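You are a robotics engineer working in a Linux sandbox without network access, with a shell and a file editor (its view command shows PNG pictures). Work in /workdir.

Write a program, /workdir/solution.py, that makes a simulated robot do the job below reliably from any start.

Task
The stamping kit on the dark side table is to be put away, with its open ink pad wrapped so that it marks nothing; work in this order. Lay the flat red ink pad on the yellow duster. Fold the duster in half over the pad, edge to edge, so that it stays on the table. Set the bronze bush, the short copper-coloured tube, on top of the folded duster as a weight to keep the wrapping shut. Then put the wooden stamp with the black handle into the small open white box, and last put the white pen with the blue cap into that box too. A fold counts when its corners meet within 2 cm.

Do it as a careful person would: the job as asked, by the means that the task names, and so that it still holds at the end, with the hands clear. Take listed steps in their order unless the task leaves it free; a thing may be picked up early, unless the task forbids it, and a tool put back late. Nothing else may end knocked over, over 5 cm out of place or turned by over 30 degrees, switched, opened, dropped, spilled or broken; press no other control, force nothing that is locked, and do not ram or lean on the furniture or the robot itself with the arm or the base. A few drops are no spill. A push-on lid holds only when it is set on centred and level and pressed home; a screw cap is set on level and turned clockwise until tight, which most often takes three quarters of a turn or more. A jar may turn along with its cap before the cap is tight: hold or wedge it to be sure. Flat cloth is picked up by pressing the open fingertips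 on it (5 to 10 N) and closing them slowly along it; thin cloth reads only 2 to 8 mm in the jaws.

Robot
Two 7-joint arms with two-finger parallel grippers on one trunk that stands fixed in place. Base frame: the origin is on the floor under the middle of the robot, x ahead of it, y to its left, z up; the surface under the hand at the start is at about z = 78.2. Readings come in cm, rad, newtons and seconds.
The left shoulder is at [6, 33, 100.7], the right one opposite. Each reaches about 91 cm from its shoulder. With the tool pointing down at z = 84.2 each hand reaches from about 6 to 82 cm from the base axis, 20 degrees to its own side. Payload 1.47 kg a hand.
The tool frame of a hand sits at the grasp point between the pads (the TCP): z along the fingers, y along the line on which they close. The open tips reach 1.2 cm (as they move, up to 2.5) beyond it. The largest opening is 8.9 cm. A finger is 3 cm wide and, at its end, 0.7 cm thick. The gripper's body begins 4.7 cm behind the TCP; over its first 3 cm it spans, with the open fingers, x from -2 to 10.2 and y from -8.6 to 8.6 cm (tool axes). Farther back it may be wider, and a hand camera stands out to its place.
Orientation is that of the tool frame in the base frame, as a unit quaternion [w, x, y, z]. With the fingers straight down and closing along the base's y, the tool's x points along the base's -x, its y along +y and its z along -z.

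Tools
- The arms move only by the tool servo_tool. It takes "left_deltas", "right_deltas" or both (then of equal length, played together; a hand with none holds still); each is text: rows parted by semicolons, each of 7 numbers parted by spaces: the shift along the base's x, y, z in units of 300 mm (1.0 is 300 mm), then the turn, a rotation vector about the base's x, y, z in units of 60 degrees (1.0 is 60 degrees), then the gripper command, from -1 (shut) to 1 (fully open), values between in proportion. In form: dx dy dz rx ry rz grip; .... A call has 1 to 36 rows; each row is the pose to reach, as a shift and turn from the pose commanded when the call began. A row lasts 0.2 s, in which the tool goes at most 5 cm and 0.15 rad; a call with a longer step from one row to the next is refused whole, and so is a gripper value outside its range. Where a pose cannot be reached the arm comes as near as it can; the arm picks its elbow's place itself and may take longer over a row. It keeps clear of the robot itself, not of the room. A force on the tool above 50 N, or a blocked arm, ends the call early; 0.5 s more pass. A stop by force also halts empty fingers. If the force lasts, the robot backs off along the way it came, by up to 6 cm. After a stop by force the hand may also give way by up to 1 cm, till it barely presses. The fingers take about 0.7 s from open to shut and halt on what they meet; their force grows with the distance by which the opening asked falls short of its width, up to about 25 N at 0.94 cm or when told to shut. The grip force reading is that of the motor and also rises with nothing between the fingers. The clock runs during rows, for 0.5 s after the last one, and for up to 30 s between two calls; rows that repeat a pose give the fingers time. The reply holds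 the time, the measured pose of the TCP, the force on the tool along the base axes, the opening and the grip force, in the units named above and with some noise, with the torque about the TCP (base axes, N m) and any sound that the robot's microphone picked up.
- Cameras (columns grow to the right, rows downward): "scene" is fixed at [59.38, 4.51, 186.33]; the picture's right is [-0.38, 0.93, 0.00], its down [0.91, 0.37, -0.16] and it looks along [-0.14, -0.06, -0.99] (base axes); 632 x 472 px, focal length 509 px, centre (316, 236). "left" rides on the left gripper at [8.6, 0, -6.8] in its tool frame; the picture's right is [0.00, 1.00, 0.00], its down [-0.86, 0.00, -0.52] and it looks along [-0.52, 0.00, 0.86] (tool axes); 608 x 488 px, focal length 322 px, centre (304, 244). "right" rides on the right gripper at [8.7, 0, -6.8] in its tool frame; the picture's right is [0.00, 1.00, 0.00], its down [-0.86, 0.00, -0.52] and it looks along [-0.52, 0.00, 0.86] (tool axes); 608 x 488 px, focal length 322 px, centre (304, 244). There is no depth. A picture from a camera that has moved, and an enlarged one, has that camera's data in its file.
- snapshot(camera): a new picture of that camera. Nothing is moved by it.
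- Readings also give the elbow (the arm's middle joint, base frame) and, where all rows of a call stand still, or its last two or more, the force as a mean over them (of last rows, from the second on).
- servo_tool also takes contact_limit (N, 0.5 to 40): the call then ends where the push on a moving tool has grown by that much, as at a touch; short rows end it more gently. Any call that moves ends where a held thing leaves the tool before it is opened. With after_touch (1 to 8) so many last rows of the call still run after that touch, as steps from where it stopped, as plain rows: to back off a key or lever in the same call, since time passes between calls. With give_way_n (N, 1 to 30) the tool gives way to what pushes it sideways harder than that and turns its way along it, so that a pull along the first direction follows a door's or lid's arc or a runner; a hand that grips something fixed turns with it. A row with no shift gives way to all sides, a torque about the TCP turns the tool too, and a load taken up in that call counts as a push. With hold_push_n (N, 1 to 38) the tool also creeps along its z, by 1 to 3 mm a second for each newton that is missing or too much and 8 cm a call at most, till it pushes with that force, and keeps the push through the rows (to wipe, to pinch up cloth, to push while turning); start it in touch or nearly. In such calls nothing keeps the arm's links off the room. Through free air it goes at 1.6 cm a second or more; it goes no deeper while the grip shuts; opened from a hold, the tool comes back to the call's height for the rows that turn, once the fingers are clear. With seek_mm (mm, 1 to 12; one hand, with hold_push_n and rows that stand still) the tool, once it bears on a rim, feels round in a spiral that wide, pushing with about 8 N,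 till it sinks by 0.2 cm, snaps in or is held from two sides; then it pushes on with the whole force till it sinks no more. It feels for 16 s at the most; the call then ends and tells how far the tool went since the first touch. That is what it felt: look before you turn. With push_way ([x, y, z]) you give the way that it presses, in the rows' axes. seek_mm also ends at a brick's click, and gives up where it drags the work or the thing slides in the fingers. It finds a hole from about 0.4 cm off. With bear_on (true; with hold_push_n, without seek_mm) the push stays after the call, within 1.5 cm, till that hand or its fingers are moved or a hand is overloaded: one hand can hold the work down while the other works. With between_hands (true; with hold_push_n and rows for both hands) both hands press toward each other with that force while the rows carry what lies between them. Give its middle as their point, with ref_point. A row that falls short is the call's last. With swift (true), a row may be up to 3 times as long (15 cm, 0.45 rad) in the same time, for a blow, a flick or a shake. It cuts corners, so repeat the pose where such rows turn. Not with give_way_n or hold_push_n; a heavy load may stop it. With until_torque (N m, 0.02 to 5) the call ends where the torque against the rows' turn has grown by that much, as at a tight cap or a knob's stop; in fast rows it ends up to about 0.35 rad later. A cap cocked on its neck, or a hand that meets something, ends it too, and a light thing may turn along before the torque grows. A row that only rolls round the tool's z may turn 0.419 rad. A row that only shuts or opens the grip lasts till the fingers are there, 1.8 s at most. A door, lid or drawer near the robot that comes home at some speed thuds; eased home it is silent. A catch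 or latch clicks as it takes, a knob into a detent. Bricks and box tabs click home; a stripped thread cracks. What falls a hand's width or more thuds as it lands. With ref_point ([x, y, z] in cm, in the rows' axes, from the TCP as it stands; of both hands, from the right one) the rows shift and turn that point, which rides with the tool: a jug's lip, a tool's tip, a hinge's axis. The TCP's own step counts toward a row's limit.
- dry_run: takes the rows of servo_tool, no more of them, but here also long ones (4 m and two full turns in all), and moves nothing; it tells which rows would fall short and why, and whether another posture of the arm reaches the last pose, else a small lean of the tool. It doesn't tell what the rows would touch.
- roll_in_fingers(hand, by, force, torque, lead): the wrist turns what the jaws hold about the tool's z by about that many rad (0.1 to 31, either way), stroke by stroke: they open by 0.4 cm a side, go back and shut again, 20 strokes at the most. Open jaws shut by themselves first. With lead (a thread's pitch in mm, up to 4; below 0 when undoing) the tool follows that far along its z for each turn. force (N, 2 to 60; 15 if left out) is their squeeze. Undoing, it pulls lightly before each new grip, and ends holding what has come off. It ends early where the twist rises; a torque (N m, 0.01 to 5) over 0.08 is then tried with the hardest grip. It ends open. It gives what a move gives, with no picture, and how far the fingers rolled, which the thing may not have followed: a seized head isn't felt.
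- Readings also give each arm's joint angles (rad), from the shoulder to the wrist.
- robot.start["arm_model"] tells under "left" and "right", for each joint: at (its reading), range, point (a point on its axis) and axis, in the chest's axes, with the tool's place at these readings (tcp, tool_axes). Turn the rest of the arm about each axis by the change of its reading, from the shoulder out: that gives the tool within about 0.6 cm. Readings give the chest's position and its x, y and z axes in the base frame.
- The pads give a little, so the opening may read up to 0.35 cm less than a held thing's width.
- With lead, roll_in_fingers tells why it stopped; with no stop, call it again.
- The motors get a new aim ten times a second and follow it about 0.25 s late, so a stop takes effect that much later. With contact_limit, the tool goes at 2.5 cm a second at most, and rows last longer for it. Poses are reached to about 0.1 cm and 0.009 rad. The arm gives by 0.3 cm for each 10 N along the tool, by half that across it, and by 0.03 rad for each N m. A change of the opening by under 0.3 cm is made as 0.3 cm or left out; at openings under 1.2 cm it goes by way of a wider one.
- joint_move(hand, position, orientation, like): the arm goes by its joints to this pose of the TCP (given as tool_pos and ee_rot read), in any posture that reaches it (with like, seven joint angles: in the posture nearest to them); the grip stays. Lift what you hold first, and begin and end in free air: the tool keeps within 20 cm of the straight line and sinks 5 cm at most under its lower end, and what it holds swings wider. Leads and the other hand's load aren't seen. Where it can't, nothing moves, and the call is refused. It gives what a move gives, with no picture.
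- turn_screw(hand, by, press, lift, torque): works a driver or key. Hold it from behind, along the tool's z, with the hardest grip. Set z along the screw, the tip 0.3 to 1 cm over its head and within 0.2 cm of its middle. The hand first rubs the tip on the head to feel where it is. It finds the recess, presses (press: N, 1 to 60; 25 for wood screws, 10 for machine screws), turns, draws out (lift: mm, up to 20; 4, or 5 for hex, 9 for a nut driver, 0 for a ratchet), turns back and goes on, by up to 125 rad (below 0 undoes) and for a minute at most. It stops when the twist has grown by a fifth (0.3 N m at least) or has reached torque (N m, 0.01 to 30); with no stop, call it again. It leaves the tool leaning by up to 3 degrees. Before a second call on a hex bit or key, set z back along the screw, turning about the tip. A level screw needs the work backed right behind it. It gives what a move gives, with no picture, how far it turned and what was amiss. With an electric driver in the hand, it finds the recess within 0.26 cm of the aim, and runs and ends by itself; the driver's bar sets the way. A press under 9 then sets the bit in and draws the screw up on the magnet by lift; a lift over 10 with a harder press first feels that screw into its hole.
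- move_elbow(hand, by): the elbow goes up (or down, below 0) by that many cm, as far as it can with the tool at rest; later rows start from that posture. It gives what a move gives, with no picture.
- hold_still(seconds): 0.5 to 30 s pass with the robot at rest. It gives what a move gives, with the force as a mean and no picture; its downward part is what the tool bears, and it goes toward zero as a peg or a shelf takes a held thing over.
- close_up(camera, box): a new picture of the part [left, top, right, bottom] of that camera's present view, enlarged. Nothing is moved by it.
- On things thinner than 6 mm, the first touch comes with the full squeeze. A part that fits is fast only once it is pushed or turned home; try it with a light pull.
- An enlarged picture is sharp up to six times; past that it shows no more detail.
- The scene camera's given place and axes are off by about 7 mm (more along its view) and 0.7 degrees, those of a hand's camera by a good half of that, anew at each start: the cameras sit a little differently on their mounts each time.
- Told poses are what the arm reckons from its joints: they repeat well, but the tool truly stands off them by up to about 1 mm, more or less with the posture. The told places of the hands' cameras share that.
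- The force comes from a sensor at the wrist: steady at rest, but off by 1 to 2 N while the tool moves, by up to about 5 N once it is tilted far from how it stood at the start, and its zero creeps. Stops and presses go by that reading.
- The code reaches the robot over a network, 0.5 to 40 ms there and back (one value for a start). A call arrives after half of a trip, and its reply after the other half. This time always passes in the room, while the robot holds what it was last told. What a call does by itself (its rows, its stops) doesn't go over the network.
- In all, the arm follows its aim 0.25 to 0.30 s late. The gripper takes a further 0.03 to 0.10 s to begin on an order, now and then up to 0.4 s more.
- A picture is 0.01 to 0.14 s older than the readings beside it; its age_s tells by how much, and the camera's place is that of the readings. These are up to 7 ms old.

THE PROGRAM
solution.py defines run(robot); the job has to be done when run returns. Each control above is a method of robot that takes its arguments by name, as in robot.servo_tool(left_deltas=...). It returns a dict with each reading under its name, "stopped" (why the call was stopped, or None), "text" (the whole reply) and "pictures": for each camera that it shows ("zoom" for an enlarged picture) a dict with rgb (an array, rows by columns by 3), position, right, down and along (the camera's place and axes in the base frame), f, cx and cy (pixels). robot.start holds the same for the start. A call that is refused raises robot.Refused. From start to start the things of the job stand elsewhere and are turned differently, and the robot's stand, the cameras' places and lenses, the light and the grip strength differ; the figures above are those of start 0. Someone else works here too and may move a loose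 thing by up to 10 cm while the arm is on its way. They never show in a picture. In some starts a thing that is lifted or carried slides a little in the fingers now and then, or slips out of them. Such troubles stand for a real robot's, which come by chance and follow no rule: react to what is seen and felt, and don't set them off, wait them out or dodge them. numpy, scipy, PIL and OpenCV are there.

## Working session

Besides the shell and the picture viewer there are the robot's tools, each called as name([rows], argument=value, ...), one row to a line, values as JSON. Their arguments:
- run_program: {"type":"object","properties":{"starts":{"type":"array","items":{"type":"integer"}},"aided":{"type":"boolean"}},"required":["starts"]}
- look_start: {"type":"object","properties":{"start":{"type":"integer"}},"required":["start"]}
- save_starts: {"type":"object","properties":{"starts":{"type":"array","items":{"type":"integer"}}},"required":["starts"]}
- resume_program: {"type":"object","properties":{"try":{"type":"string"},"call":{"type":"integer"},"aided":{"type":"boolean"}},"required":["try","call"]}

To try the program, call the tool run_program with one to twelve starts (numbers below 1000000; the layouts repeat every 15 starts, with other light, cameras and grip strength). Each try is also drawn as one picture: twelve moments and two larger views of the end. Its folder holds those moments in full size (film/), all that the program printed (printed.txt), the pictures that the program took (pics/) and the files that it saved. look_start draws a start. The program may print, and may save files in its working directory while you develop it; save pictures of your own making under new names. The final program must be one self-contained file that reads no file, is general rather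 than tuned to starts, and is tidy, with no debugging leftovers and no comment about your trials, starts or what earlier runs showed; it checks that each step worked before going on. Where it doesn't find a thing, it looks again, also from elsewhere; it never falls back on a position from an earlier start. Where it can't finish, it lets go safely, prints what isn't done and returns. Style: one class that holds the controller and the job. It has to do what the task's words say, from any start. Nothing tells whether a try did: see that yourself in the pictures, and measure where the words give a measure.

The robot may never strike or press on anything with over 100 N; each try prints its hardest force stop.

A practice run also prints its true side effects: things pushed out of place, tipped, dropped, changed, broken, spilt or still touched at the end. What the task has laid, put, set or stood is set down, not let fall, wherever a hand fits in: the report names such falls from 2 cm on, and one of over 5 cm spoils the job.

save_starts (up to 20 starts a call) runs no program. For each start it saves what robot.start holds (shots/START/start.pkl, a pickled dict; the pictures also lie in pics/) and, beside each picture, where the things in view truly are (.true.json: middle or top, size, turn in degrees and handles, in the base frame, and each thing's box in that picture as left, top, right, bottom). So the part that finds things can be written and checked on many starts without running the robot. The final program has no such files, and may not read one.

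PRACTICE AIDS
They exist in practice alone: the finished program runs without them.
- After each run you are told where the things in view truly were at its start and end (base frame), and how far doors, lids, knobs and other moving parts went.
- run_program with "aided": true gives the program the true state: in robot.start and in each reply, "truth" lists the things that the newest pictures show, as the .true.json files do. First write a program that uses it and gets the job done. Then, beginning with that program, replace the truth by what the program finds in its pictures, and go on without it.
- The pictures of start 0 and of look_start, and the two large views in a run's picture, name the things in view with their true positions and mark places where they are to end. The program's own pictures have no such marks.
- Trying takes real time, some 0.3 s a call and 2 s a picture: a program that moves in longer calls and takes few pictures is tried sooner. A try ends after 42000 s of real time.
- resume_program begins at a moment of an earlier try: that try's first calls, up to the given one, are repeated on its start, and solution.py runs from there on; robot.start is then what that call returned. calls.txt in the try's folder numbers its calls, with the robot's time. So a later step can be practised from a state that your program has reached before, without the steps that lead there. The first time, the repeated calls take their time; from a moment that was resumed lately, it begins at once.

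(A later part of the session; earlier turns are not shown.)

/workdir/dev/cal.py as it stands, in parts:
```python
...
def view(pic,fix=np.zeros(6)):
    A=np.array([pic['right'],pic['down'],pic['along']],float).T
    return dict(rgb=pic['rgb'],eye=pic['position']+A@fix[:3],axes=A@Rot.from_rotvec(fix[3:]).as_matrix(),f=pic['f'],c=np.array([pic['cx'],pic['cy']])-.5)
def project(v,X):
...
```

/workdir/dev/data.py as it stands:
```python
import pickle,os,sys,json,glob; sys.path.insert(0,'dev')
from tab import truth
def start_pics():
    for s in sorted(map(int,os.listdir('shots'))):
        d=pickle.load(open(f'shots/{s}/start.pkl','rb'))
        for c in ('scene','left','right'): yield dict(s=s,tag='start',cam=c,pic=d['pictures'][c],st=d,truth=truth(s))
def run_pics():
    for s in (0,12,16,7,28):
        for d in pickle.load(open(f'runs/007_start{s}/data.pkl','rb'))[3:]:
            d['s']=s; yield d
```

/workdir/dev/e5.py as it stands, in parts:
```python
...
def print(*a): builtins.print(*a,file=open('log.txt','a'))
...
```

View /tmp/a.png

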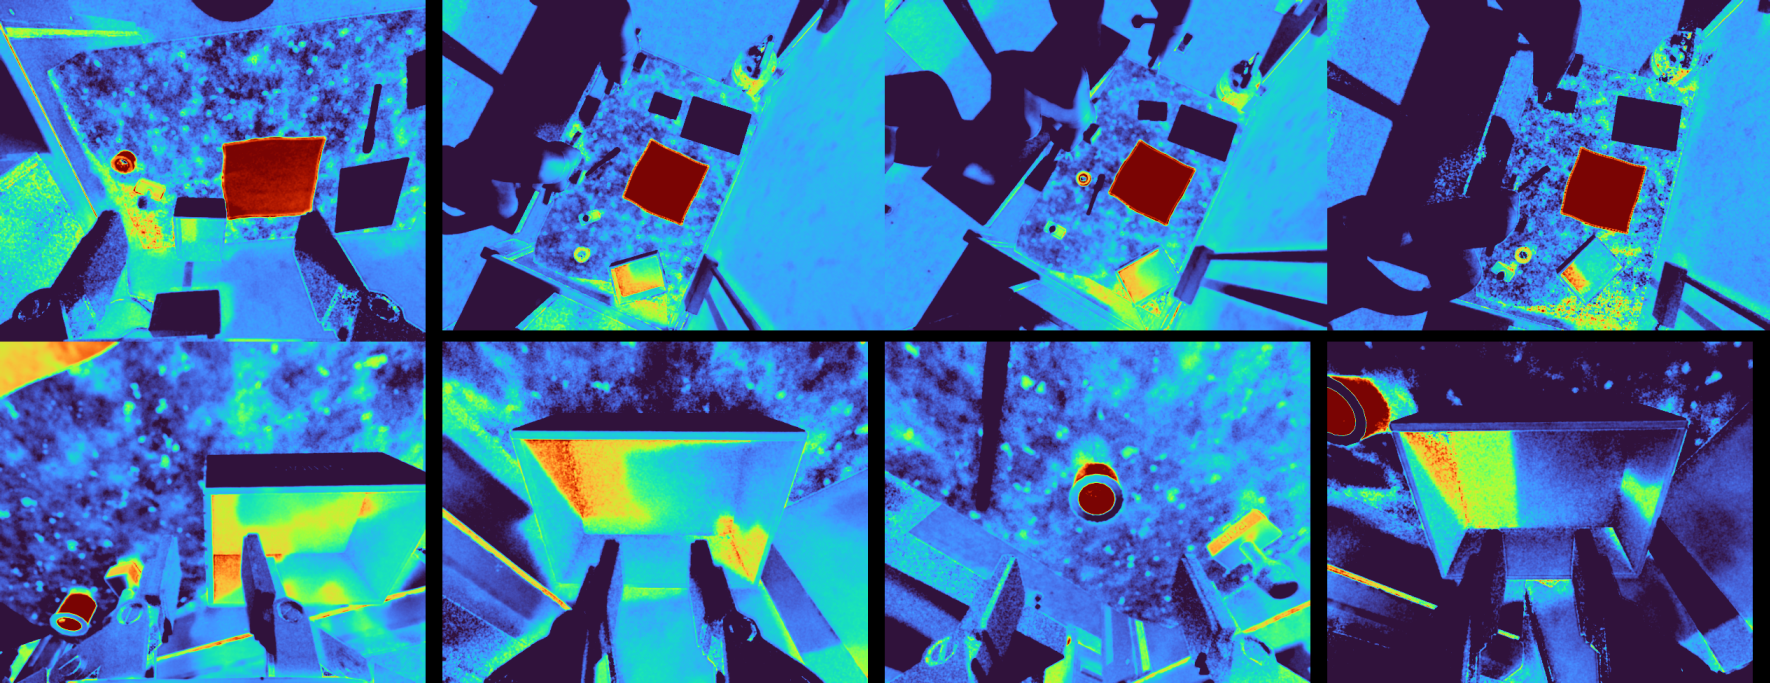

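```bash
cd /workdir; mkdir -p src; cat > src/a_head.py <<'E'
"""Puts the stamping kit away: wraps the ink pad in the duster, weights the wrapping with the
bush, then puts the stamp and the pen into the box.

Lengths are in cm and angles in rad. A *frame* is a 4 x 4 matrix, in base axes unless it says
otherwise. A *pose* of a hand is [x, y, z, yaw, lean x, lean y]: its yaw counts whole turns of
the wrist, and its lean is the way in which the fingers point off straight down.
"""
from itertools import combinations, product
from types import SimpleNamespace

import cv2
import numpy as np
from scipy.optimize import least_squares
from scipy.spatial.transform import Rotation


# ------------------------------------------------------------------------------------ geometry

def shift(x=0.0, y=0.0, z=0.0):
    frame = np.eye(4)
    frame[:3, 3] = x, y, z
    return frame


def turn(x=0.0, y=0.0, z=0.0):
    frame = np.eye(4)
    frame[:3, :3] = cv2.Rodrigues(np.array([x, y, z], float))[0]
    return frame


def out_of(frame, points):
    """Points given in a frame, in the axes that the frame is given in."""
    return np.asarray(points, float) @ frame[:3, :3].T + frame[:3, 3]


def into(frame, points):
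    return (np.asarray(points, float) - frame[:3, 3]) @ frame[:3, :3]


def unit(vector):
    return vector / np.linalg.norm(vector)


def heading(vector):
    return np.arctan2(vector[1], vector[0])


def raised(pose, by):
    return pose + [0, 0, by, 0, 0, 0]


def prism(outline, low, high):
    heights = np.linspace(low, high, int(np.ceil((high - low) / 0.8)) + 1)
    return np.array([(x, y, z) for z in heights for x, y in outline])


def block(length, width, low, high):
    """Points on the sides of an upright block."""
    xs, ys = (np.linspace(-side / 2, side / 2, int(1.5 * side) + 2) for side in (length, width))
    return prism([*product(xs, ys[[0, -1]]), *product(xs[[0, -1]], ys[1:-1])], low, high)


def drum(radius, low, high):
    """Points on the side of an upright cylinder."""
    angles = np.linspace(0, 2 * np.pi, 20, endpoint=False)
    return prism(radius * np.c_[np.cos(angles), np.sin(angles)], low, high)


def rod(radius, start, end, height):
    """Points on the side of a cylinder that lies along x."""
    return drum(radius, start, end)[:, ::-1] + [0, 0, height]


def ramp(value, zero, one):
    return np.clip((value - zero) / (one - zero), 0, 1)


# ----------------------------------------------------------------------------------- the robot

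HANDS = ("left", "right")
CAMERAS = ("scene",) + HANDS
SIDE = {"left": 1, "right": -1}
SHOULDER = {hand: np.array([6.0, 33.0 * SIDE[hand], 100.7]) for hand in HANDS}
PARKED = {"left": np.array([29.0, 51.0, 106.0, 1.5, 0, 0]),
          "right": np.array([23.0, -14.0, 106.0, 0.0, 0, 0])}
FINGERS_DOWN = np.diag([-1.0, 1.0, -1.0, 1.0])
WIDE_OPEN = 8.9
WRIST_BEHIND, WRIST_ASIDE = 24.7, 7.6      # the wrist's centre, from the TCP
WRIST_RANGE = 14.5, 63.4                   # its distance from the shoulder
ROLL_MARGIN = 0.15                         # kept from the ends of the last joint

# ---------------------------------------------------------------------------------- the things

# A thing's frame lies under its middle, with x along its length. Its parts are convex, listed
# from back to front, each with its colour or None. It looks the same after a turn by `period`,
# shows best at the height `level`, and is held at the height `waist`, where it is `width` wide.
THINGS = {
    "pad": SimpleNamespace(
        parts=[(block(10, 7, 0, 1.2), "grey"), (block(8.8, 5.8, 1.3, 1.3), "red")],
        period=np.pi, level=1.3, topples=False, waist=0.7, width=7.0),
    "bush": SimpleNamespace(
        parts=[(drum(2.2, 0, 3), "bronze"), (drum(2.2, 3, 3), "shine"),
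               (drum(1.6, 3, 3), "bronze")],
        period=0.0, level=3.0, topples=True, waist=1.5, width=4.4),
    "stamp": SimpleNamespace(
        parts=[(block(6, 3, 0, 2.2), "wood"), (drum(0.75, 2.2, 4.4), "grey"),
               (np.vstack([drum(0.75, 4.4, 4.4), drum(1.45, 5.9, 6.4), drum(1.0, 7.7, 7.7)]),
                "grey")],
        period=np.pi, level=1.8, topples=True, waist=5.8, width=2.9),
    "pen": SimpleNamespace(
        parts=[(rod(0.42, -7.1, 2.0, 0.45), "white"), (rod(0.48, 2.0, 7.1, 0.48), "blue")],
        period=2 * np.pi, level=0.5, topples=False, waist=0.45, width=1.0),
    "box": SimpleNamespace(
        parts=[(block(15.2, 11.2, 0, 7), None), (block(16, 12, 0, 7), None),
               (block(16, 12, 7, 7), "card"), (block(15.2, 11.2, 7, 7), "hollow")],
        period=np.pi, level=7.0, topples=False),
}
BOX_INSIDE = np.array([7.6, 5.6])          # half its length and width
BOX_FLOOR = 0.4
CLOTH = 0.15                               # the duster's thickness
TABLE_ROUGHLY = 78.2                       # where the cameras begin to look for the table top
GOOD_MATCH = 0.5


class StampKitJob:
    """Sees, plans and moves. A step that goes wrong raises RuntimeError and is tried again."""

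E
cat > src/c_see.py <<'E'
    # ------------------------------------------------------------------------------- cameras

    def view_of(self, camera, picture):
        """A picture with its camera's place, corrected for how the camera sits on its mount."""
        mount = self.mounts[camera]
        axes = np.array([picture["right"], picture["down"], picture["along"]], float).T
        return SimpleNamespace(
            camera=camera, picture=picture, rgb=picture["rgb"], focal=picture["f"],
            centre=np.array([picture["cx"], picture["cy"]]) - 0.5,
            eye=np.array(picture["position"]) + axes @ mount[:3],
            axes=axes @ turn(*mount[3:])[:3, :3])

    @staticmethod
    def pixels(view, points):
        rays = (points - view.eye) @ view.axes
        return view.centre + view.focal * rays[..., :2] / np.maximum(rays[..., 2:], 0.3)

    @staticmethod
    def on_plane(view, pixels, height):
        rays = np.c_[(pixels - view.centre) / view.focal, np.ones(len(pixels))] @ view.axes.T
        return view.eye + rays * (height - view.eye[2]) / rays[:, 2:]

    @staticmethod
    def grid(middle, half, step):
        """Points on a level plane round a middle; rows go along x and columns along y."""
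        rows, columns = (np.arange(-n, n + 1) * step
                         for n in np.ceil(np.broadcast_to(half, 2) / step))
        x, y = np.meshgrid(rows, columns, indexing="ij")
        return middle + np.dstack([x, y, np.zeros_like(x)])

    def sample(self, view, image, grid, step):
        """The image as it would look from straight above, were all of it in the grid's plane."""
        blur = max(0.3, 0.4 * step * view.focal / (view.eye[2] - grid[0, 0, 2]))
        image = cv2.GaussianBlur(image.astype(np.float32), (0, 0), blur)
        return cv2.remap(image, self.pixels(view, grid).astype(np.float32), None, cv2.INTER_LINEAR)

    def prepare(self, view):
        """Adds to a view which pixels the fingers leave clear, and how bright the table is."""
        view.clear = np.ones(view.rgb.shape[:2], np.uint8)
        if view.camera in HANDS:
            fingers = self.hand_blocks(self.opening(view.camera))[:4]
            for corners, side in product(self.corners(fingers), (1, -1)):
                outline = self.pixels(view, out_of(self.tool(view.camera), corners * [1, side, 1]))
                cv2.fillConvexPoly(view.clear, cv2.convexHull(outline.astype(np.int32)), 0)
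        red, green, _ = view.rgb[::4, ::4].reshape(-1, 3).T + 4.0
        brown = (green < 0.82 * red) & (green > 0.6 * red) & (red < 140)
        view.brightness = np.median(red[brown]) if brown.any() else np.median(red)
        return view

    def look(self, camera):
        return self.prepare(
            self.view_of(camera, self.robot.snapshot(camera=camera)["pictures"][camera]))

    def look_closely(self, points):
        """The part of the scene camera's view that holds these points, enlarged."""
        scene = self.view_of("scene", self.robot.start["pictures"]["scene"])
        size = np.array(scene.rgb.shape[1::-1])
        pixels = np.clip(self.pixels(scene, points), 0, size)
        extent = size * np.clip(np.max((np.ptp(pixels, axis=0) + 16) / size), 0.17, 1)
        low = np.clip((pixels.min(0) + pixels.max(0) - extent) / 2, 0, size - extent)
        reply = self.robot.close_up(camera="scene", box=[int(v) for v in (*low, *(low + extent))])
        return self.prepare(self.view_of("scene", reply["pictures"]["zoom"]))

    # --------------------------------------------------------------------------- calibration

    def speckle_pairs(self, views, search):
        """For each two views, the pixels at which both show the same speckles of the table."""
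        step, patch = 0.2, 10
        grid = self.grid([52, -5, self.top], [38, 50], step)
        square = np.ones((2 * patch + 1,) * 2, np.uint8)
        speckles, bare = [], []
        for view in views:
            image = self.sample(view, np.log(view.rgb[..., 0] + 20.0), grid, step)
            ground = cv2.medianBlur((image * 40).astype(np.uint8), 11).astype(np.float32) / 40
            darkest, lightest = cv2.erode(ground, square), cv2.dilate(ground, square)
            speckles.append(np.clip(image - ground, -0.2, 0.8))
            bare.append((lightest - darkest < 0.45) & (darkest > 2) & (ground < np.log(170)))
        pairs, reach = [], patch + int(search / step)
        for a, b in combinations(range(len(views)), 2):
            both = np.pad((bare[a] & bare[b])[reach:-reach, reach:-reach], reach)
            spots = cv2.goodFeaturesToTrack(speckles[a], 40, 0.05, 12, mask=both.astype(np.uint8))
            found = []
            for j, i in [] if spots is None else spots.reshape(-1, 2).astype(int):
                match = cv2.matchTemplate(
                    speckles[b][i - reach:i + reach + 1, j - reach:j + reach + 1],
                    speckles[a][i - patch:i + patch + 1, j - patch:j + patch + 1],
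                    cv2.TM_CCOEFF_NORMED)
                match = cv2.resize(match, None, fx=5, fy=5, interpolation=cv2.INTER_LANCZOS4)
                if match.max() > 0.7:
                    off = np.array(np.unravel_index(match.argmax(), match.shape)) - len(match) // 2
                    found.append([grid[i, j], grid[i, j] + [*(off * step / 5), 0]])
            if len(found) > 3:
                here, there = np.swapaxes(found, 0, 1)
                pairs.append((a, b, self.pixels(views[a], here), self.pixels(views[b], there)))
        return pairs

    def calibrate(self, shots, search, felt_top=None):
        """Fits the cameras' mounts and the table's height so that all shots agree."""
        def views_with(values):
            self.top = values[0] if felt_top is None else felt_top
            self.mounts = dict(zip(CAMERAS, values[1:].reshape(3, 6)))
            return [self.view_of(*shot) for shot in shots]

        def misfit(values):
            views = views_with(values)
            gaps = [self.on_plane(views[a], here, self.top)
                    - self.on_plane(views[b], there, self.top) for a, b, here, there in pairs]
            return np.concatenate([gap[:, :2].ravel() / 0.1 for gap in gaps]
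                                  + [(values - expected) / spread])

        expected = np.r_[self.top, np.zeros(18)]
        spread = np.r_[2.0, np.tile([0.3] * 3 + [0.006] * 3, 3)]
        guess = np.concatenate([[self.top], *self.mounts.values()])
        pairs = self.speckle_pairs(views_with(guess), search)
        views_with(least_squares(misfit, guess, loss="soft_l1", x_scale=spread).x)

    def measure_table(self, view):
        """Fits a rectangle to the dark brown top; its frame's x points away from the robot."""
        step = 0.5
        grid = self.grid([55, 0, self.top], [50, 75], step)
        colour = cv2.medianBlur(self.sample(view, view.rgb, grid, step).astype(np.uint8), 5) + 4.0
        red, green, blue = np.moveaxis(colour, 2, 0)
        brown = ((green < 0.83 * red) & (green > 0.55 * red) & (red < 1.5 * view.brightness)
                 & (blue / green > green / red - 0.03))
        brown = cv2.morphologyEx(brown.astype(np.uint8), cv2.MORPH_OPEN, np.ones((5, 5), np.uint8))
        points = grid[self.largest(cv2.dilate(brown, np.ones((5, 5), np.uint8))) & (brown > 0)]
        if len(points) * step ** 2 < 1000:
            raise RuntimeError("the table is not in view")
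        fits = [(turn(z=yaw), np.percentile(into(turn(z=yaw), points), [1, 99], axis=0))
                for yaw in np.radians(np.arange(-30, 30, 0.5))]
        axes, (low, high) = min(fits, key=lambda fit: np.prod(np.ptp(fit[1], axis=0)[:2]))
        self.table = axes @ shift(*(low + high) / 2)
        self.table_half = (high - low)[:2] / 2 + step

    def on_table(self, points, margin=0.0):
        return np.all(np.abs(into(self.table, points)[..., :2]) < self.table_half - margin, -1)

    # ------------------------------------------------------------------------ finding things

    @staticmethod
    def largest(mask):
        count, labels, stats, _ = cv2.connectedComponentsWithStats(mask.astype(np.uint8))
        return labels == (1 + np.argmax(stats[1:, cv2.CC_STAT_AREA]) if count > 1 else -1)

    @staticmethod
    def likeness(colour, rgb, brightness):
        """How much each pixel has the named colour, from 0 to 1."""
        red, green, blue = np.moveaxis(rgb + np.float32(4), 2, 0)
        ruddy, warm, light = 1 - green / red, 1 - blue / green, red / np.float32(brightness)
        yellow = ramp(warm, 0.34, 0.46) * ramp(ruddy, 0.33, 0.25) * ramp(light, 0.9, 1.3)
        return {
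            "yellow": lambda: yellow,
            "red": lambda: ramp(ruddy, 0.42, 0.55) * ramp(warm, 0.3, 0.18),
            "blue": lambda: ramp(blue / red, 1.0, 1.3),
            "white": lambda: ramp(light, 1.0, 1.8) * ramp(warm, 0.36, 0.24) * ramp(ruddy, .25, .16),
            "grey": lambda: ramp(ruddy, 0.26, 0.16) * ramp(light, 2.4, 1.8),
            "wood": lambda: (ramp(light, 1.2, 1.9) * ramp(warm, 0.04, 0.14)
                             * ramp(warm, 0.55, 0.45) * ramp(ruddy, 0.4, 0.3)),
            "bronze": lambda: np.maximum(ramp(warm, 0.3, 0.42) * ramp(ruddy, 0.28, 0.36),
                                         ramp(light, 0.55, 0.35)),
            "shine": lambda: ramp(light, 1.2, 1.7) * (1 - 0.5 * yellow),
            "card": lambda: ramp(light, 1.0, 1.5) * (1 - yellow),
            "hollow": lambda: ramp(ruddy, 0.08, 0.15) * (1 - yellow),
        }[colour]()

    @staticmethod
    def edges(image):
        """The edges' directions, as the cosine and sine of twice their angle; 0 where even."""
        image = cv2.GaussianBlur(image, (0, 0), 0.7)
        down, across = (np.atleast_3d(cv2.Sobel(image, -1, *order)) for order in ((0, 1), (1, 0)))
        field = np.dstack([(down ** 2 - across ** 2).sum(2), (2 * down * across).sum(2)])
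        return field / (np.linalg.norm(field, axis=2, keepdims=True) + 0.25)

    @staticmethod
    def colours_of(name):
        return sorted({colour for _, colour in THINGS[name].parts if colour})

    @staticmethod
    def points_of(name):
        return np.vstack([points for points, _ in THINGS[name].parts])

    def template(self, view, name, frame, anchor, step, size):
        """The edges and colours that a thing would show on a grid round the anchor."""
        labels = np.zeros((2 * size + 1,) * 2, np.uint8)
        parts = THINGS[name].parts
        for label, (points, _) in enumerate(parts, 1):
            rays = out_of(frame, points) - view.eye
            flat = view.eye + rays * (anchor[2] - view.eye[2]) / rays[:, 2:]
            outline = np.round(16 * ((flat - anchor)[:, 1::-1] / step + size)).astype(np.int32)
            cv2.fillConvexPoly(labels, cv2.convexHull(outline), label, shift=4)
        edges = self.edges(np.float32([0, 0.5, 0.5, 1.0, 0.5])[labels] if name == "box"
                           else np.float32([0, 0.5, -0.5, -0.5 if name == "stamp" else 0.5])[labels])
        layers = [0.6 * edges / max(np.linalg.norm(edges, axis=2).sum(), 1)]
        for colour in self.colours_of(name):
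            area = np.array([False] + [colour == own for _, own in parts])[labels]
            layers.append(0.2 * area / max(area.sum(), 1))
        return np.dstack(layers).astype(np.float32)

    def match(self, view, name, frame, span, step, turns, count=1):
        """The best (score, frame) pairs among level shifts and turns of a thing's frame."""
        anchor = out_of(frame, [0, 0, THINGS[name].level])
        offsets = out_of(frame, self.points_of(name)) - anchor
        sight = anchor - view.eye
        radius = (np.linalg.norm(offsets[:, :2], axis=1).max() + 1
                  + np.abs(offsets[:, 2]).max() * min(1.0, np.linalg.norm(sight[:2] / sight[2])))
        size = int(radius / step) + 1
        grid = self.grid(anchor, np.add(span, size * step), step)
        rgb = self.sample(view, view.rgb, grid, step)
        clear = cv2.erode(self.sample(view, view.clear, grid, step), np.ones((5, 5), np.uint8))
        layers = [self.edges(np.log(rgb + 15))]
        layers += [2 * self.likeness(c, rgb, view.brightness) - 1 for c in self.colours_of(name)]
        seen = (np.dstack(layers) * clear[..., None]).astype(np.float32)
        frames = [shift(*anchor) @ turn(z=angle) @ shift(*-anchor) @ frame for angle in turns]
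        scores = np.array([
            cv2.matchTemplate(seen, self.template(view, name, turned, anchor, step, size),
                              cv2.TM_CCORR) for turned in frames])
        spots = grid[size:-size, size:-size]
        best, found = np.where(self.on_table(spots), scores.max(0), -1), []
        for _ in range(count):
            i, j = np.unravel_index(best.argmax(), best.shape)
            found.append((best[i, j], shift(*spots[i, j] - anchor) @ frames[scores[:, i, j].argmax()]))
            best[np.linalg.norm(spots - spots[i, j], axis=2) < 2] = -1
        return found

    def turn_step(self, name):
        return 0.8 / np.linalg.norm(self.points_of(name)[:, :2], axis=1).max()

    def refine(self, view, name, frame):
        """The (score, frame) of a thing that lies near a frame."""
        for span, step, spread in ((1.6, 0.2, 1.0), (0.4, 0.08, 0.33)):
            turns = np.linspace(-spread, spread, 5) * self.turn_step(name)
            score, frame = self.match(view, name, frame, span, step, turns)[0]
        return score, frame

    def search(self, view, name, middle, span):
        """The (score, frame) of a thing that stands or lies anywhere round a middle."""
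        thing, found = THINGS[name], []
        for tipped in (False, True)[:1 + thing.topples]:
            rest = turn(x=tipped * np.pi / 2)
            foot = out_of(rest, self.points_of(name))[:, 2].min()
            turns = np.arange(0, (2 * np.pi if tipped else thing.period) + 0.01, self.turn_step(name))
            frame = shift(middle[0], middle[1], self.top - foot) @ rest
            for _, rough in self.match(view, name, frame, span, 0.3, turns, count=3):
                if name != "box" and self.in_box(rough[:3, 3]):
                    rough = shift(z=BOX_FLOOR) @ rough
                score, exact = self.refine(view, name, rough)
                found.append((score - 0.05 * tipped, exact))
        return max(found, key=lambda fit: fit[0])

    def in_box(self, points, slack=0.0):
        return "box" in self.places and np.all(
            np.abs(into(self.places["box"], points)[..., :2]) < BOX_INSIDE + slack)

E
cat > dev/tsee.py <<'E'
from data import *
import time, numpy as np, itertools
src=open('src/a_head.py').read()+open('src/c_see.py').read()+'''
    def opening(s,h): return s.state[h+'_grip_width']
    def tool(s,h):
        w,x,y,z=s.state[h+'_ee_rot']; return shift(*s.state[h+'_tool_pos'])@turn(*Rotation.from_quat([x,y,z,w]).as_rotvec())
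    @staticmethod
    def corners(blocks): return np.array([list(product(*b)) for b in blocks])
    def hand_blocks(s,w):
        tip=np.interp(w,[0,3,5,7,8.9],[2.45,2.45,2.23,1.83,1.2]); j=w/2
        return np.array([[(-1.6,1.6),(j,j+.7),(tip-2.2,tip)],[(-1.6,1.6),(j,j+1.3),(tip-4.8,tip-2.2)],[(-1.8,1.8),(j,j+2.4),(tip-6,tip-4.8)],[(-2,2),(j,j+3.6),(tip-7.3,tip-6)]])
'''
exec(src)
N={'pad':'red ink pad','bush':'bronze bush','stamp':'paid stamp','pen':'ballpoint pen','box':'small white box'}
def job(d):
    J=StampKitJob(); J.mounts={c:np.zeros(6) for c in CAMERAS}; J.places={}; J.state=d['st']; t=d['truth']['side table top']; J.top=t['top'][2]
    J.table=shift(*t['top'])@turn(z=np.radians(t['yaw']+180))@shift(-3,-1); J.table_half=np.array([27,41.]); return J
def err(n,F,T):
    t=T[N[n]]; a=(np.degrees(heading(F[:3,0]))-t['yaw']+(90 if n=='box' else 0)+90)%180-90
    return np.linalg.norm(F[:2,3]-t['centre'][:2]), 0 if n=='bush' else a
if __name__=='__main__':
  np.set_printoptions(precision=2,suppress=True,linewidth=200)
  if sys.argv[1]=='scene':
    R={n:[] for n in N}; TB=[]; t=time.time()
    for d in start_pics():
        if d['cam']!='scene': continue
        J=job(d); T0=J.table; v=J.prepare(J.view_of('scene',d['pic'])); J.measure_table(v); D=np.linalg.inv(T0)@J.table
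        TB.append([*(D[:2,3]+[-3,-1]-J.table_half),*(D[:2,3]+[-3,-1]+J.table_half),np.degrees(heading(D[:3,0]))])
        for n in N:
            sc,F=J.search(v,n,J.table[:3,3],J.table_half+3); e=err(n,F,d['truth']); R[n].append([sc,e[0],abs(e[1])])
            if e[0]>2.5 or abs(e[1])>8 or sc<.5 or F[2,2]<.9: print(d['s'],n,round(sc,2),np.round(e,1),F[2,2].round())
    print(time.time()-t); print(np.percentile(TB,[0,50,100],axis=0))
    for n in N: print(n,*np.percentile(R[n],[0,10,50,100],axis=0).T)
  else:
    C={}
    for d in run_pics():
        J=job(d); s=d['s']
        if s not in C:
            D=pickle.load(open(f'runs/007_start{s}/data.pkl','rb')); sh=[(x['cam'],x['pic']) for x in D if x['tag'] in('start','cal1','cal2')]; Z=J.top
            J.calibrate(sh,3.6); J.calibrate(sh,1.0,Z); C[s]=J.mounts; print('\n',s,end=' ')
        J.mounts=C[s]
        if d['tag']=='park': ns=list(N)
        elif d['tag'].startswith('over'): ns=[n for n in N if N[n]==d['tag'][5:]]
        else: continue
        v=J.prepare(J.view_of(d['cam'],d['pic']))
        for n in ns:
            sc,F=J.search(v,n,np.array(d['truth'][N[n]]['centre'])+[5,5,0],13); e=err(n,F,d['truth']); print(f"{d['cam'][0]}:{n} {sc:.2f} {e[0]:.2f} {e[1]:.0f}{'T' if F[2,2]<.9 else ''} |",end=' ')
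E
python3 dev/tsee.py scene > /tmp/o1 2>&1 & python3 dev/tsee.py hand; wait; echo; cat /tmp/o1
```

```text
 0 s:pad 0.67 0.02 -0 | s:bush 0.74 0.32 0 | s:stamp 0.59 0.34 -0 | s:pen 0.87 0.22 1 | s:box 0.85 0.21 -0 | l:pad 0.78 0.08 -0 | l:pen 0.91 0.10 -0 | r:bush 0.75 0.22 0 | r:stamp 0.73 0.10 -2 | r:box 0.59 0.21 -1 | 
 12 s:pad 0.62 0.12 -0 | s:bush 0.84 0.03 0 | s:stamp 0.70 0.12 -1 | s:pen 0.88 0.10 0 | s:box 0.76 0.00 0 | l:pad 0.79 0.00 -0 | l:pen 0.87 0.06 0 | r:bush 0.85 0.03 0 | r:stamp 0.30 1.29 -1T | r:box 0.70 0.08 0 | 
 16 s:pad 0.61 0.00 0 | s:bush 0.77 0.20 0 | s:stamp 0.59 0.24 -0 | s:pen 0.87 0.11 1 | s:box 0.87 0.20 0 | l:pad 0.77 0.03 0 | l:pen 0.88 0.10 -0 | r:bush 0.83 0.12 0 | r:stamp 0.47 0.11 -0 | r:box 0.72 0.02 1 | 
 7 s:pad 0.61 0.06 -1 | s:bush 0.73 0.13 0 | s:stamp 0.56 0.23 -1 | s:pen 0.90 0.14 -0 | s:box 0.84 0.22 0 | l:pad 0.79 0.02 0 | l:pen 0.90 0.06 -0 | r:bush 0.84 0.10 0 | r:stamp 0.44 1.29 -1T | r:box 0.66 0.06 0 | 
 28 s:pad 0.56 0.10 0 | s:bush 0.89 0.22 0 | s:stamp 0.65 0.16 -1 | s:pen 0.89 0.10 0 | s:box 0.76 0.22 0 | l:pad 0.70 0.14 0 | l:pen 0.92 0.00 0 | r:bush 0.85 0.12 0 | r:stamp 0.51 0.10 1 | r:box 0.63 0.22 0 | 
1 pad 0.43 [1.4 0.3] 1.0
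1 stamp 0.33 [74.7 41.1] 0.0
4 stamp 0.28 [31.5 53.1] 0.0
6 pad 0.43 [ 1.4 -0.1] 1.0
10 stamp 0.47 [1.6 1.8] 1.0
11 stamp 0.5 [0.4 3.2] 1.0
15 stamp 0.42 [37.5 20.5] 0.0
16 pad 0.46 [ 1. -1.] 1.0
16 stamp 0.29 [27.2 75.2] 1.0
19 stamp 0.31 [32.8 50.9] 1.0
20 pad 0.5 [ 1.9 -0.8] 1.0
22 box 0.45 [0.7 0.3] 1.0
34 stamp 0.31 [32.6 50.9] 1.0
37 box 0.37 [26.3 -0.5] 1.0
49 stamp 0.3 [33.4 62.2] 1.0
52 stamp 0.34 [37.3 15.1] 0.0
55 stamp 0.33 [ 10.3 -57.4] 0.0
67 pen 0.44 [ 0.9 -0.2] 1.0
70 pad 0.22 [ 1.1 -1.4] 1.0
70 stamp 0.49 [16.1  8.7] 0.0
85 pad 0.43 [1.2 1.1] 1.0
85 stamp 0.47 [0.8 4.1] 1.0
144.3212432861328
[[-31.65 -42.64  22.02  37.38  -1.  ]
 [-29.29 -40.85  23.62  39.63   0.5 ]
 [-27.79 -38.28  26.22  41.6    2.5 ]]
pad [0.22 0.45 0.58 0.7 ] [0.19 0.58 1.22 2.34] [0.02 0.11 0.45 1.61]
bush [0.56 0.77 0.82 0.9 ] [0.11 0.26 1.15 2.29] [0. 0. 0. 0.]
stamp [0.28 0.31 0.58 0.76] [ 0.28  0.49  1.53 74.66] [ 0.    0.49  1.34 75.24]
pen [0.44 0.77 0.87 0.91] [0.03 0.31 1.26 2.21] [0.08 0.13 0.44 1.88]
box [0.37 0.67 0.79 0.86] [ 0.04  0.63  1.26 26.32] [0.01 0.11 0.42 1.57]
```

```bash
cd /workdir && ls && ls src dev runs | head -120 && cat src/a_head.py
```

```text
dev
pics
runs
shots
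solution.py
src
start0
dev:
base.py
cal.py
data.py
e1.py
e2.py
e3.py
e4.py
e5.py
mk.py
mont.py
room.py
show.py
stats.py
tab.py
tsee.py

runs:
002_start0
003_start0
005_start0
005_start15
005_start24
005_start9
006_start0
006_start11
006_start15
006_start20
006_start24
006_start26
006_start28
006_start5
006_start9
007_start0
007_start12
007_start16
007_start24
007_start28
007_start7

src:
a_head.py
c_see.py
"""Puts the stamping kit away: wraps the ink pad in the duster, weights the wrapping with the
bush, then puts the stamp and the pen into the box.

Lengths are in cm and angles in rad. A *frame* is a 4 x 4 matrix, in base axes unless it says
otherwise. A *pose* of a hand is [x, y, z, yaw, lean x, lean y]: its yaw counts whole turns of
the wrist, and its lean is the way in which the fingers point off straight down.
"""
from itertools import combinations, product
from types import SimpleNamespace

import cv2
import numpy as np
from scipy.optimize import least_squares
from scipy.spatial.transform import Rotation


# ------------------------------------------------------------------------------------ geometry

def shift(x=0.0, y=0.0, z=0.0):
    frame = np.eye(4)
    frame[:3, 3] = x, y, z
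    return frame


def turn(x=0.0, y=0.0, z=0.0):
    frame = np.eye(4)
    frame[:3, :3] = cv2.Rodrigues(np.array([x, y, z], float))[0]
    return frame


def out_of(frame, points):
    """Points given in a frame, in the axes that the frame is given in."""
    return np.asarray(points, float) @ frame[:3, :3].T + frame[:3, 3]


def into(frame, points):
    return (np.asarray(points, float) - frame[:3, 3]) @ frame[:3, :3]


def unit(vector):
    return vector / np.linalg.norm(vector)


def heading(vector):
    return np.arctan2(vector[1], vector[0])


def raised(pose, by):
    return pose + [0, 0, by, 0, 0, 0]


def prism(outline, low, high):
    heights = np.linspace(low, high, int(np.ceil((high - low) / 0.8)) + 1)
    return np.array([(x, y, z) for z in heights for x, y in outline])


def block(length, width, low, high):
    """Points on the sides of an upright block."""
    xs, ys = (np.linspace(-side / 2, side / 2, int(1.5 * side) + 2) for side in (length, width))
    return prism([*product(xs, ys[[0, -1]]), *product(xs[[0, -1]], ys[1:-1])], low, high)


def drum(radius, low, high):
    """Points on the side of an upright cylinder."""
    angles = np.linspace(0, 2 * np.pi, 20, endpoint=False)
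    return prism(radius * np.c_[np.cos(angles), np.sin(angles)], low, high)


def rod(radius, start, end, height):
    """Points on the side of a cylinder that lies along x."""
    return drum(radius, start, end)[:, ::-1] + [0, 0, height]


def ramp(value, zero, one):
    return np.clip((value - zero) / (one - zero), 0, 1)


# ----------------------------------------------------------------------------------- the robot

HANDS = ("left", "right")
CAMERAS = ("scene",) + HANDS
SIDE = {"left": 1, "right": -1}
SHOULDER = {hand: np.array([6.0, 33.0 * SIDE[hand], 100.7]) for hand in HANDS}
PARKED = {"left": np.array([29.0, 51.0, 106.0, 1.5, 0, 0]),
          "right": np.array([23.0, -14.0, 106.0, 0.0, 0, 0])}
FINGERS_DOWN = np.diag([-1.0, 1.0, -1.0, 1.0])
WIDE_OPEN = 8.9
WRIST_BEHIND, WRIST_ASIDE = 24.7, 7.6      # the wrist's centre, from the TCP
WRIST_RANGE = 14.5, 63.4                   # its distance from the shoulder
ROLL_MARGIN = 0.15                         # kept from the ends of the last joint

# ---------------------------------------------------------------------------------- the things

# A thing's frame lies under its middle, with x along its length. Its parts are convex, listed
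# from back to front, each with its colour or None. It looks the same after a turn by `period`,
# shows best at the height `level`, and is held at the height `waist`, where it is `width` wide.
THINGS = {
    "pad": SimpleNamespace(
        parts=[(block(10, 7, 0, 1.2), "grey"), (block(8.8, 5.8, 1.3, 1.3), "red")],
        period=np.pi, level=1.3, topples=False, waist=0.7, width=7.0),
    "bush": SimpleNamespace(
        parts=[(drum(2.2, 0, 3), "bronze"), (drum(2.2, 3, 3), "shine"),
               (drum(1.6, 3, 3), "bronze")],
        period=0.0, level=3.0, topples=True, waist=1.5, width=4.4),
    "stamp": SimpleNamespace(
        parts=[(block(6, 3, 0, 2.2), "wood"), (drum(0.75, 2.2, 4.4), "grey"),
               (np.vstack([drum(0.75, 4.4, 4.4), drum(1.45, 5.9, 6.4), drum(1.0, 7.7, 7.7)]),
                "grey")],
        period=np.pi, level=1.8, topples=True, waist=5.8, width=2.9),
    "pen": SimpleNamespace(
        parts=[(rod(0.42, -7.1, 2.0, 0.45), "white"), (rod(0.48, 2.0, 7.1, 0.48), "blue")],
        period=2 * np.pi, level=0.5, topples=False, waist=0.45, width=1.0),
    "box": SimpleNamespace(
        parts=[(block(15.2, 11.2, 0, 7), None), (block(16, 12, 0, 7), None),
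               (block(16, 12, 7, 7), "card"), (block(15.2, 11.2, 7, 7), "hollow")],
        period=np.pi, level=7.0, topples=False),
}
BOX_INSIDE = np.array([7.6, 5.6])          # half its length and width
BOX_FLOOR = 0.4
CLOTH = 0.15                               # the duster's thickness
TABLE_ROUGHLY = 78.2                       # where the cameras begin to look for the table top
GOOD_MATCH = 0.5


class StampKitJob:
    """Sees, plans and moves. A step that goes wrong raises RuntimeError and is tried again."""
```

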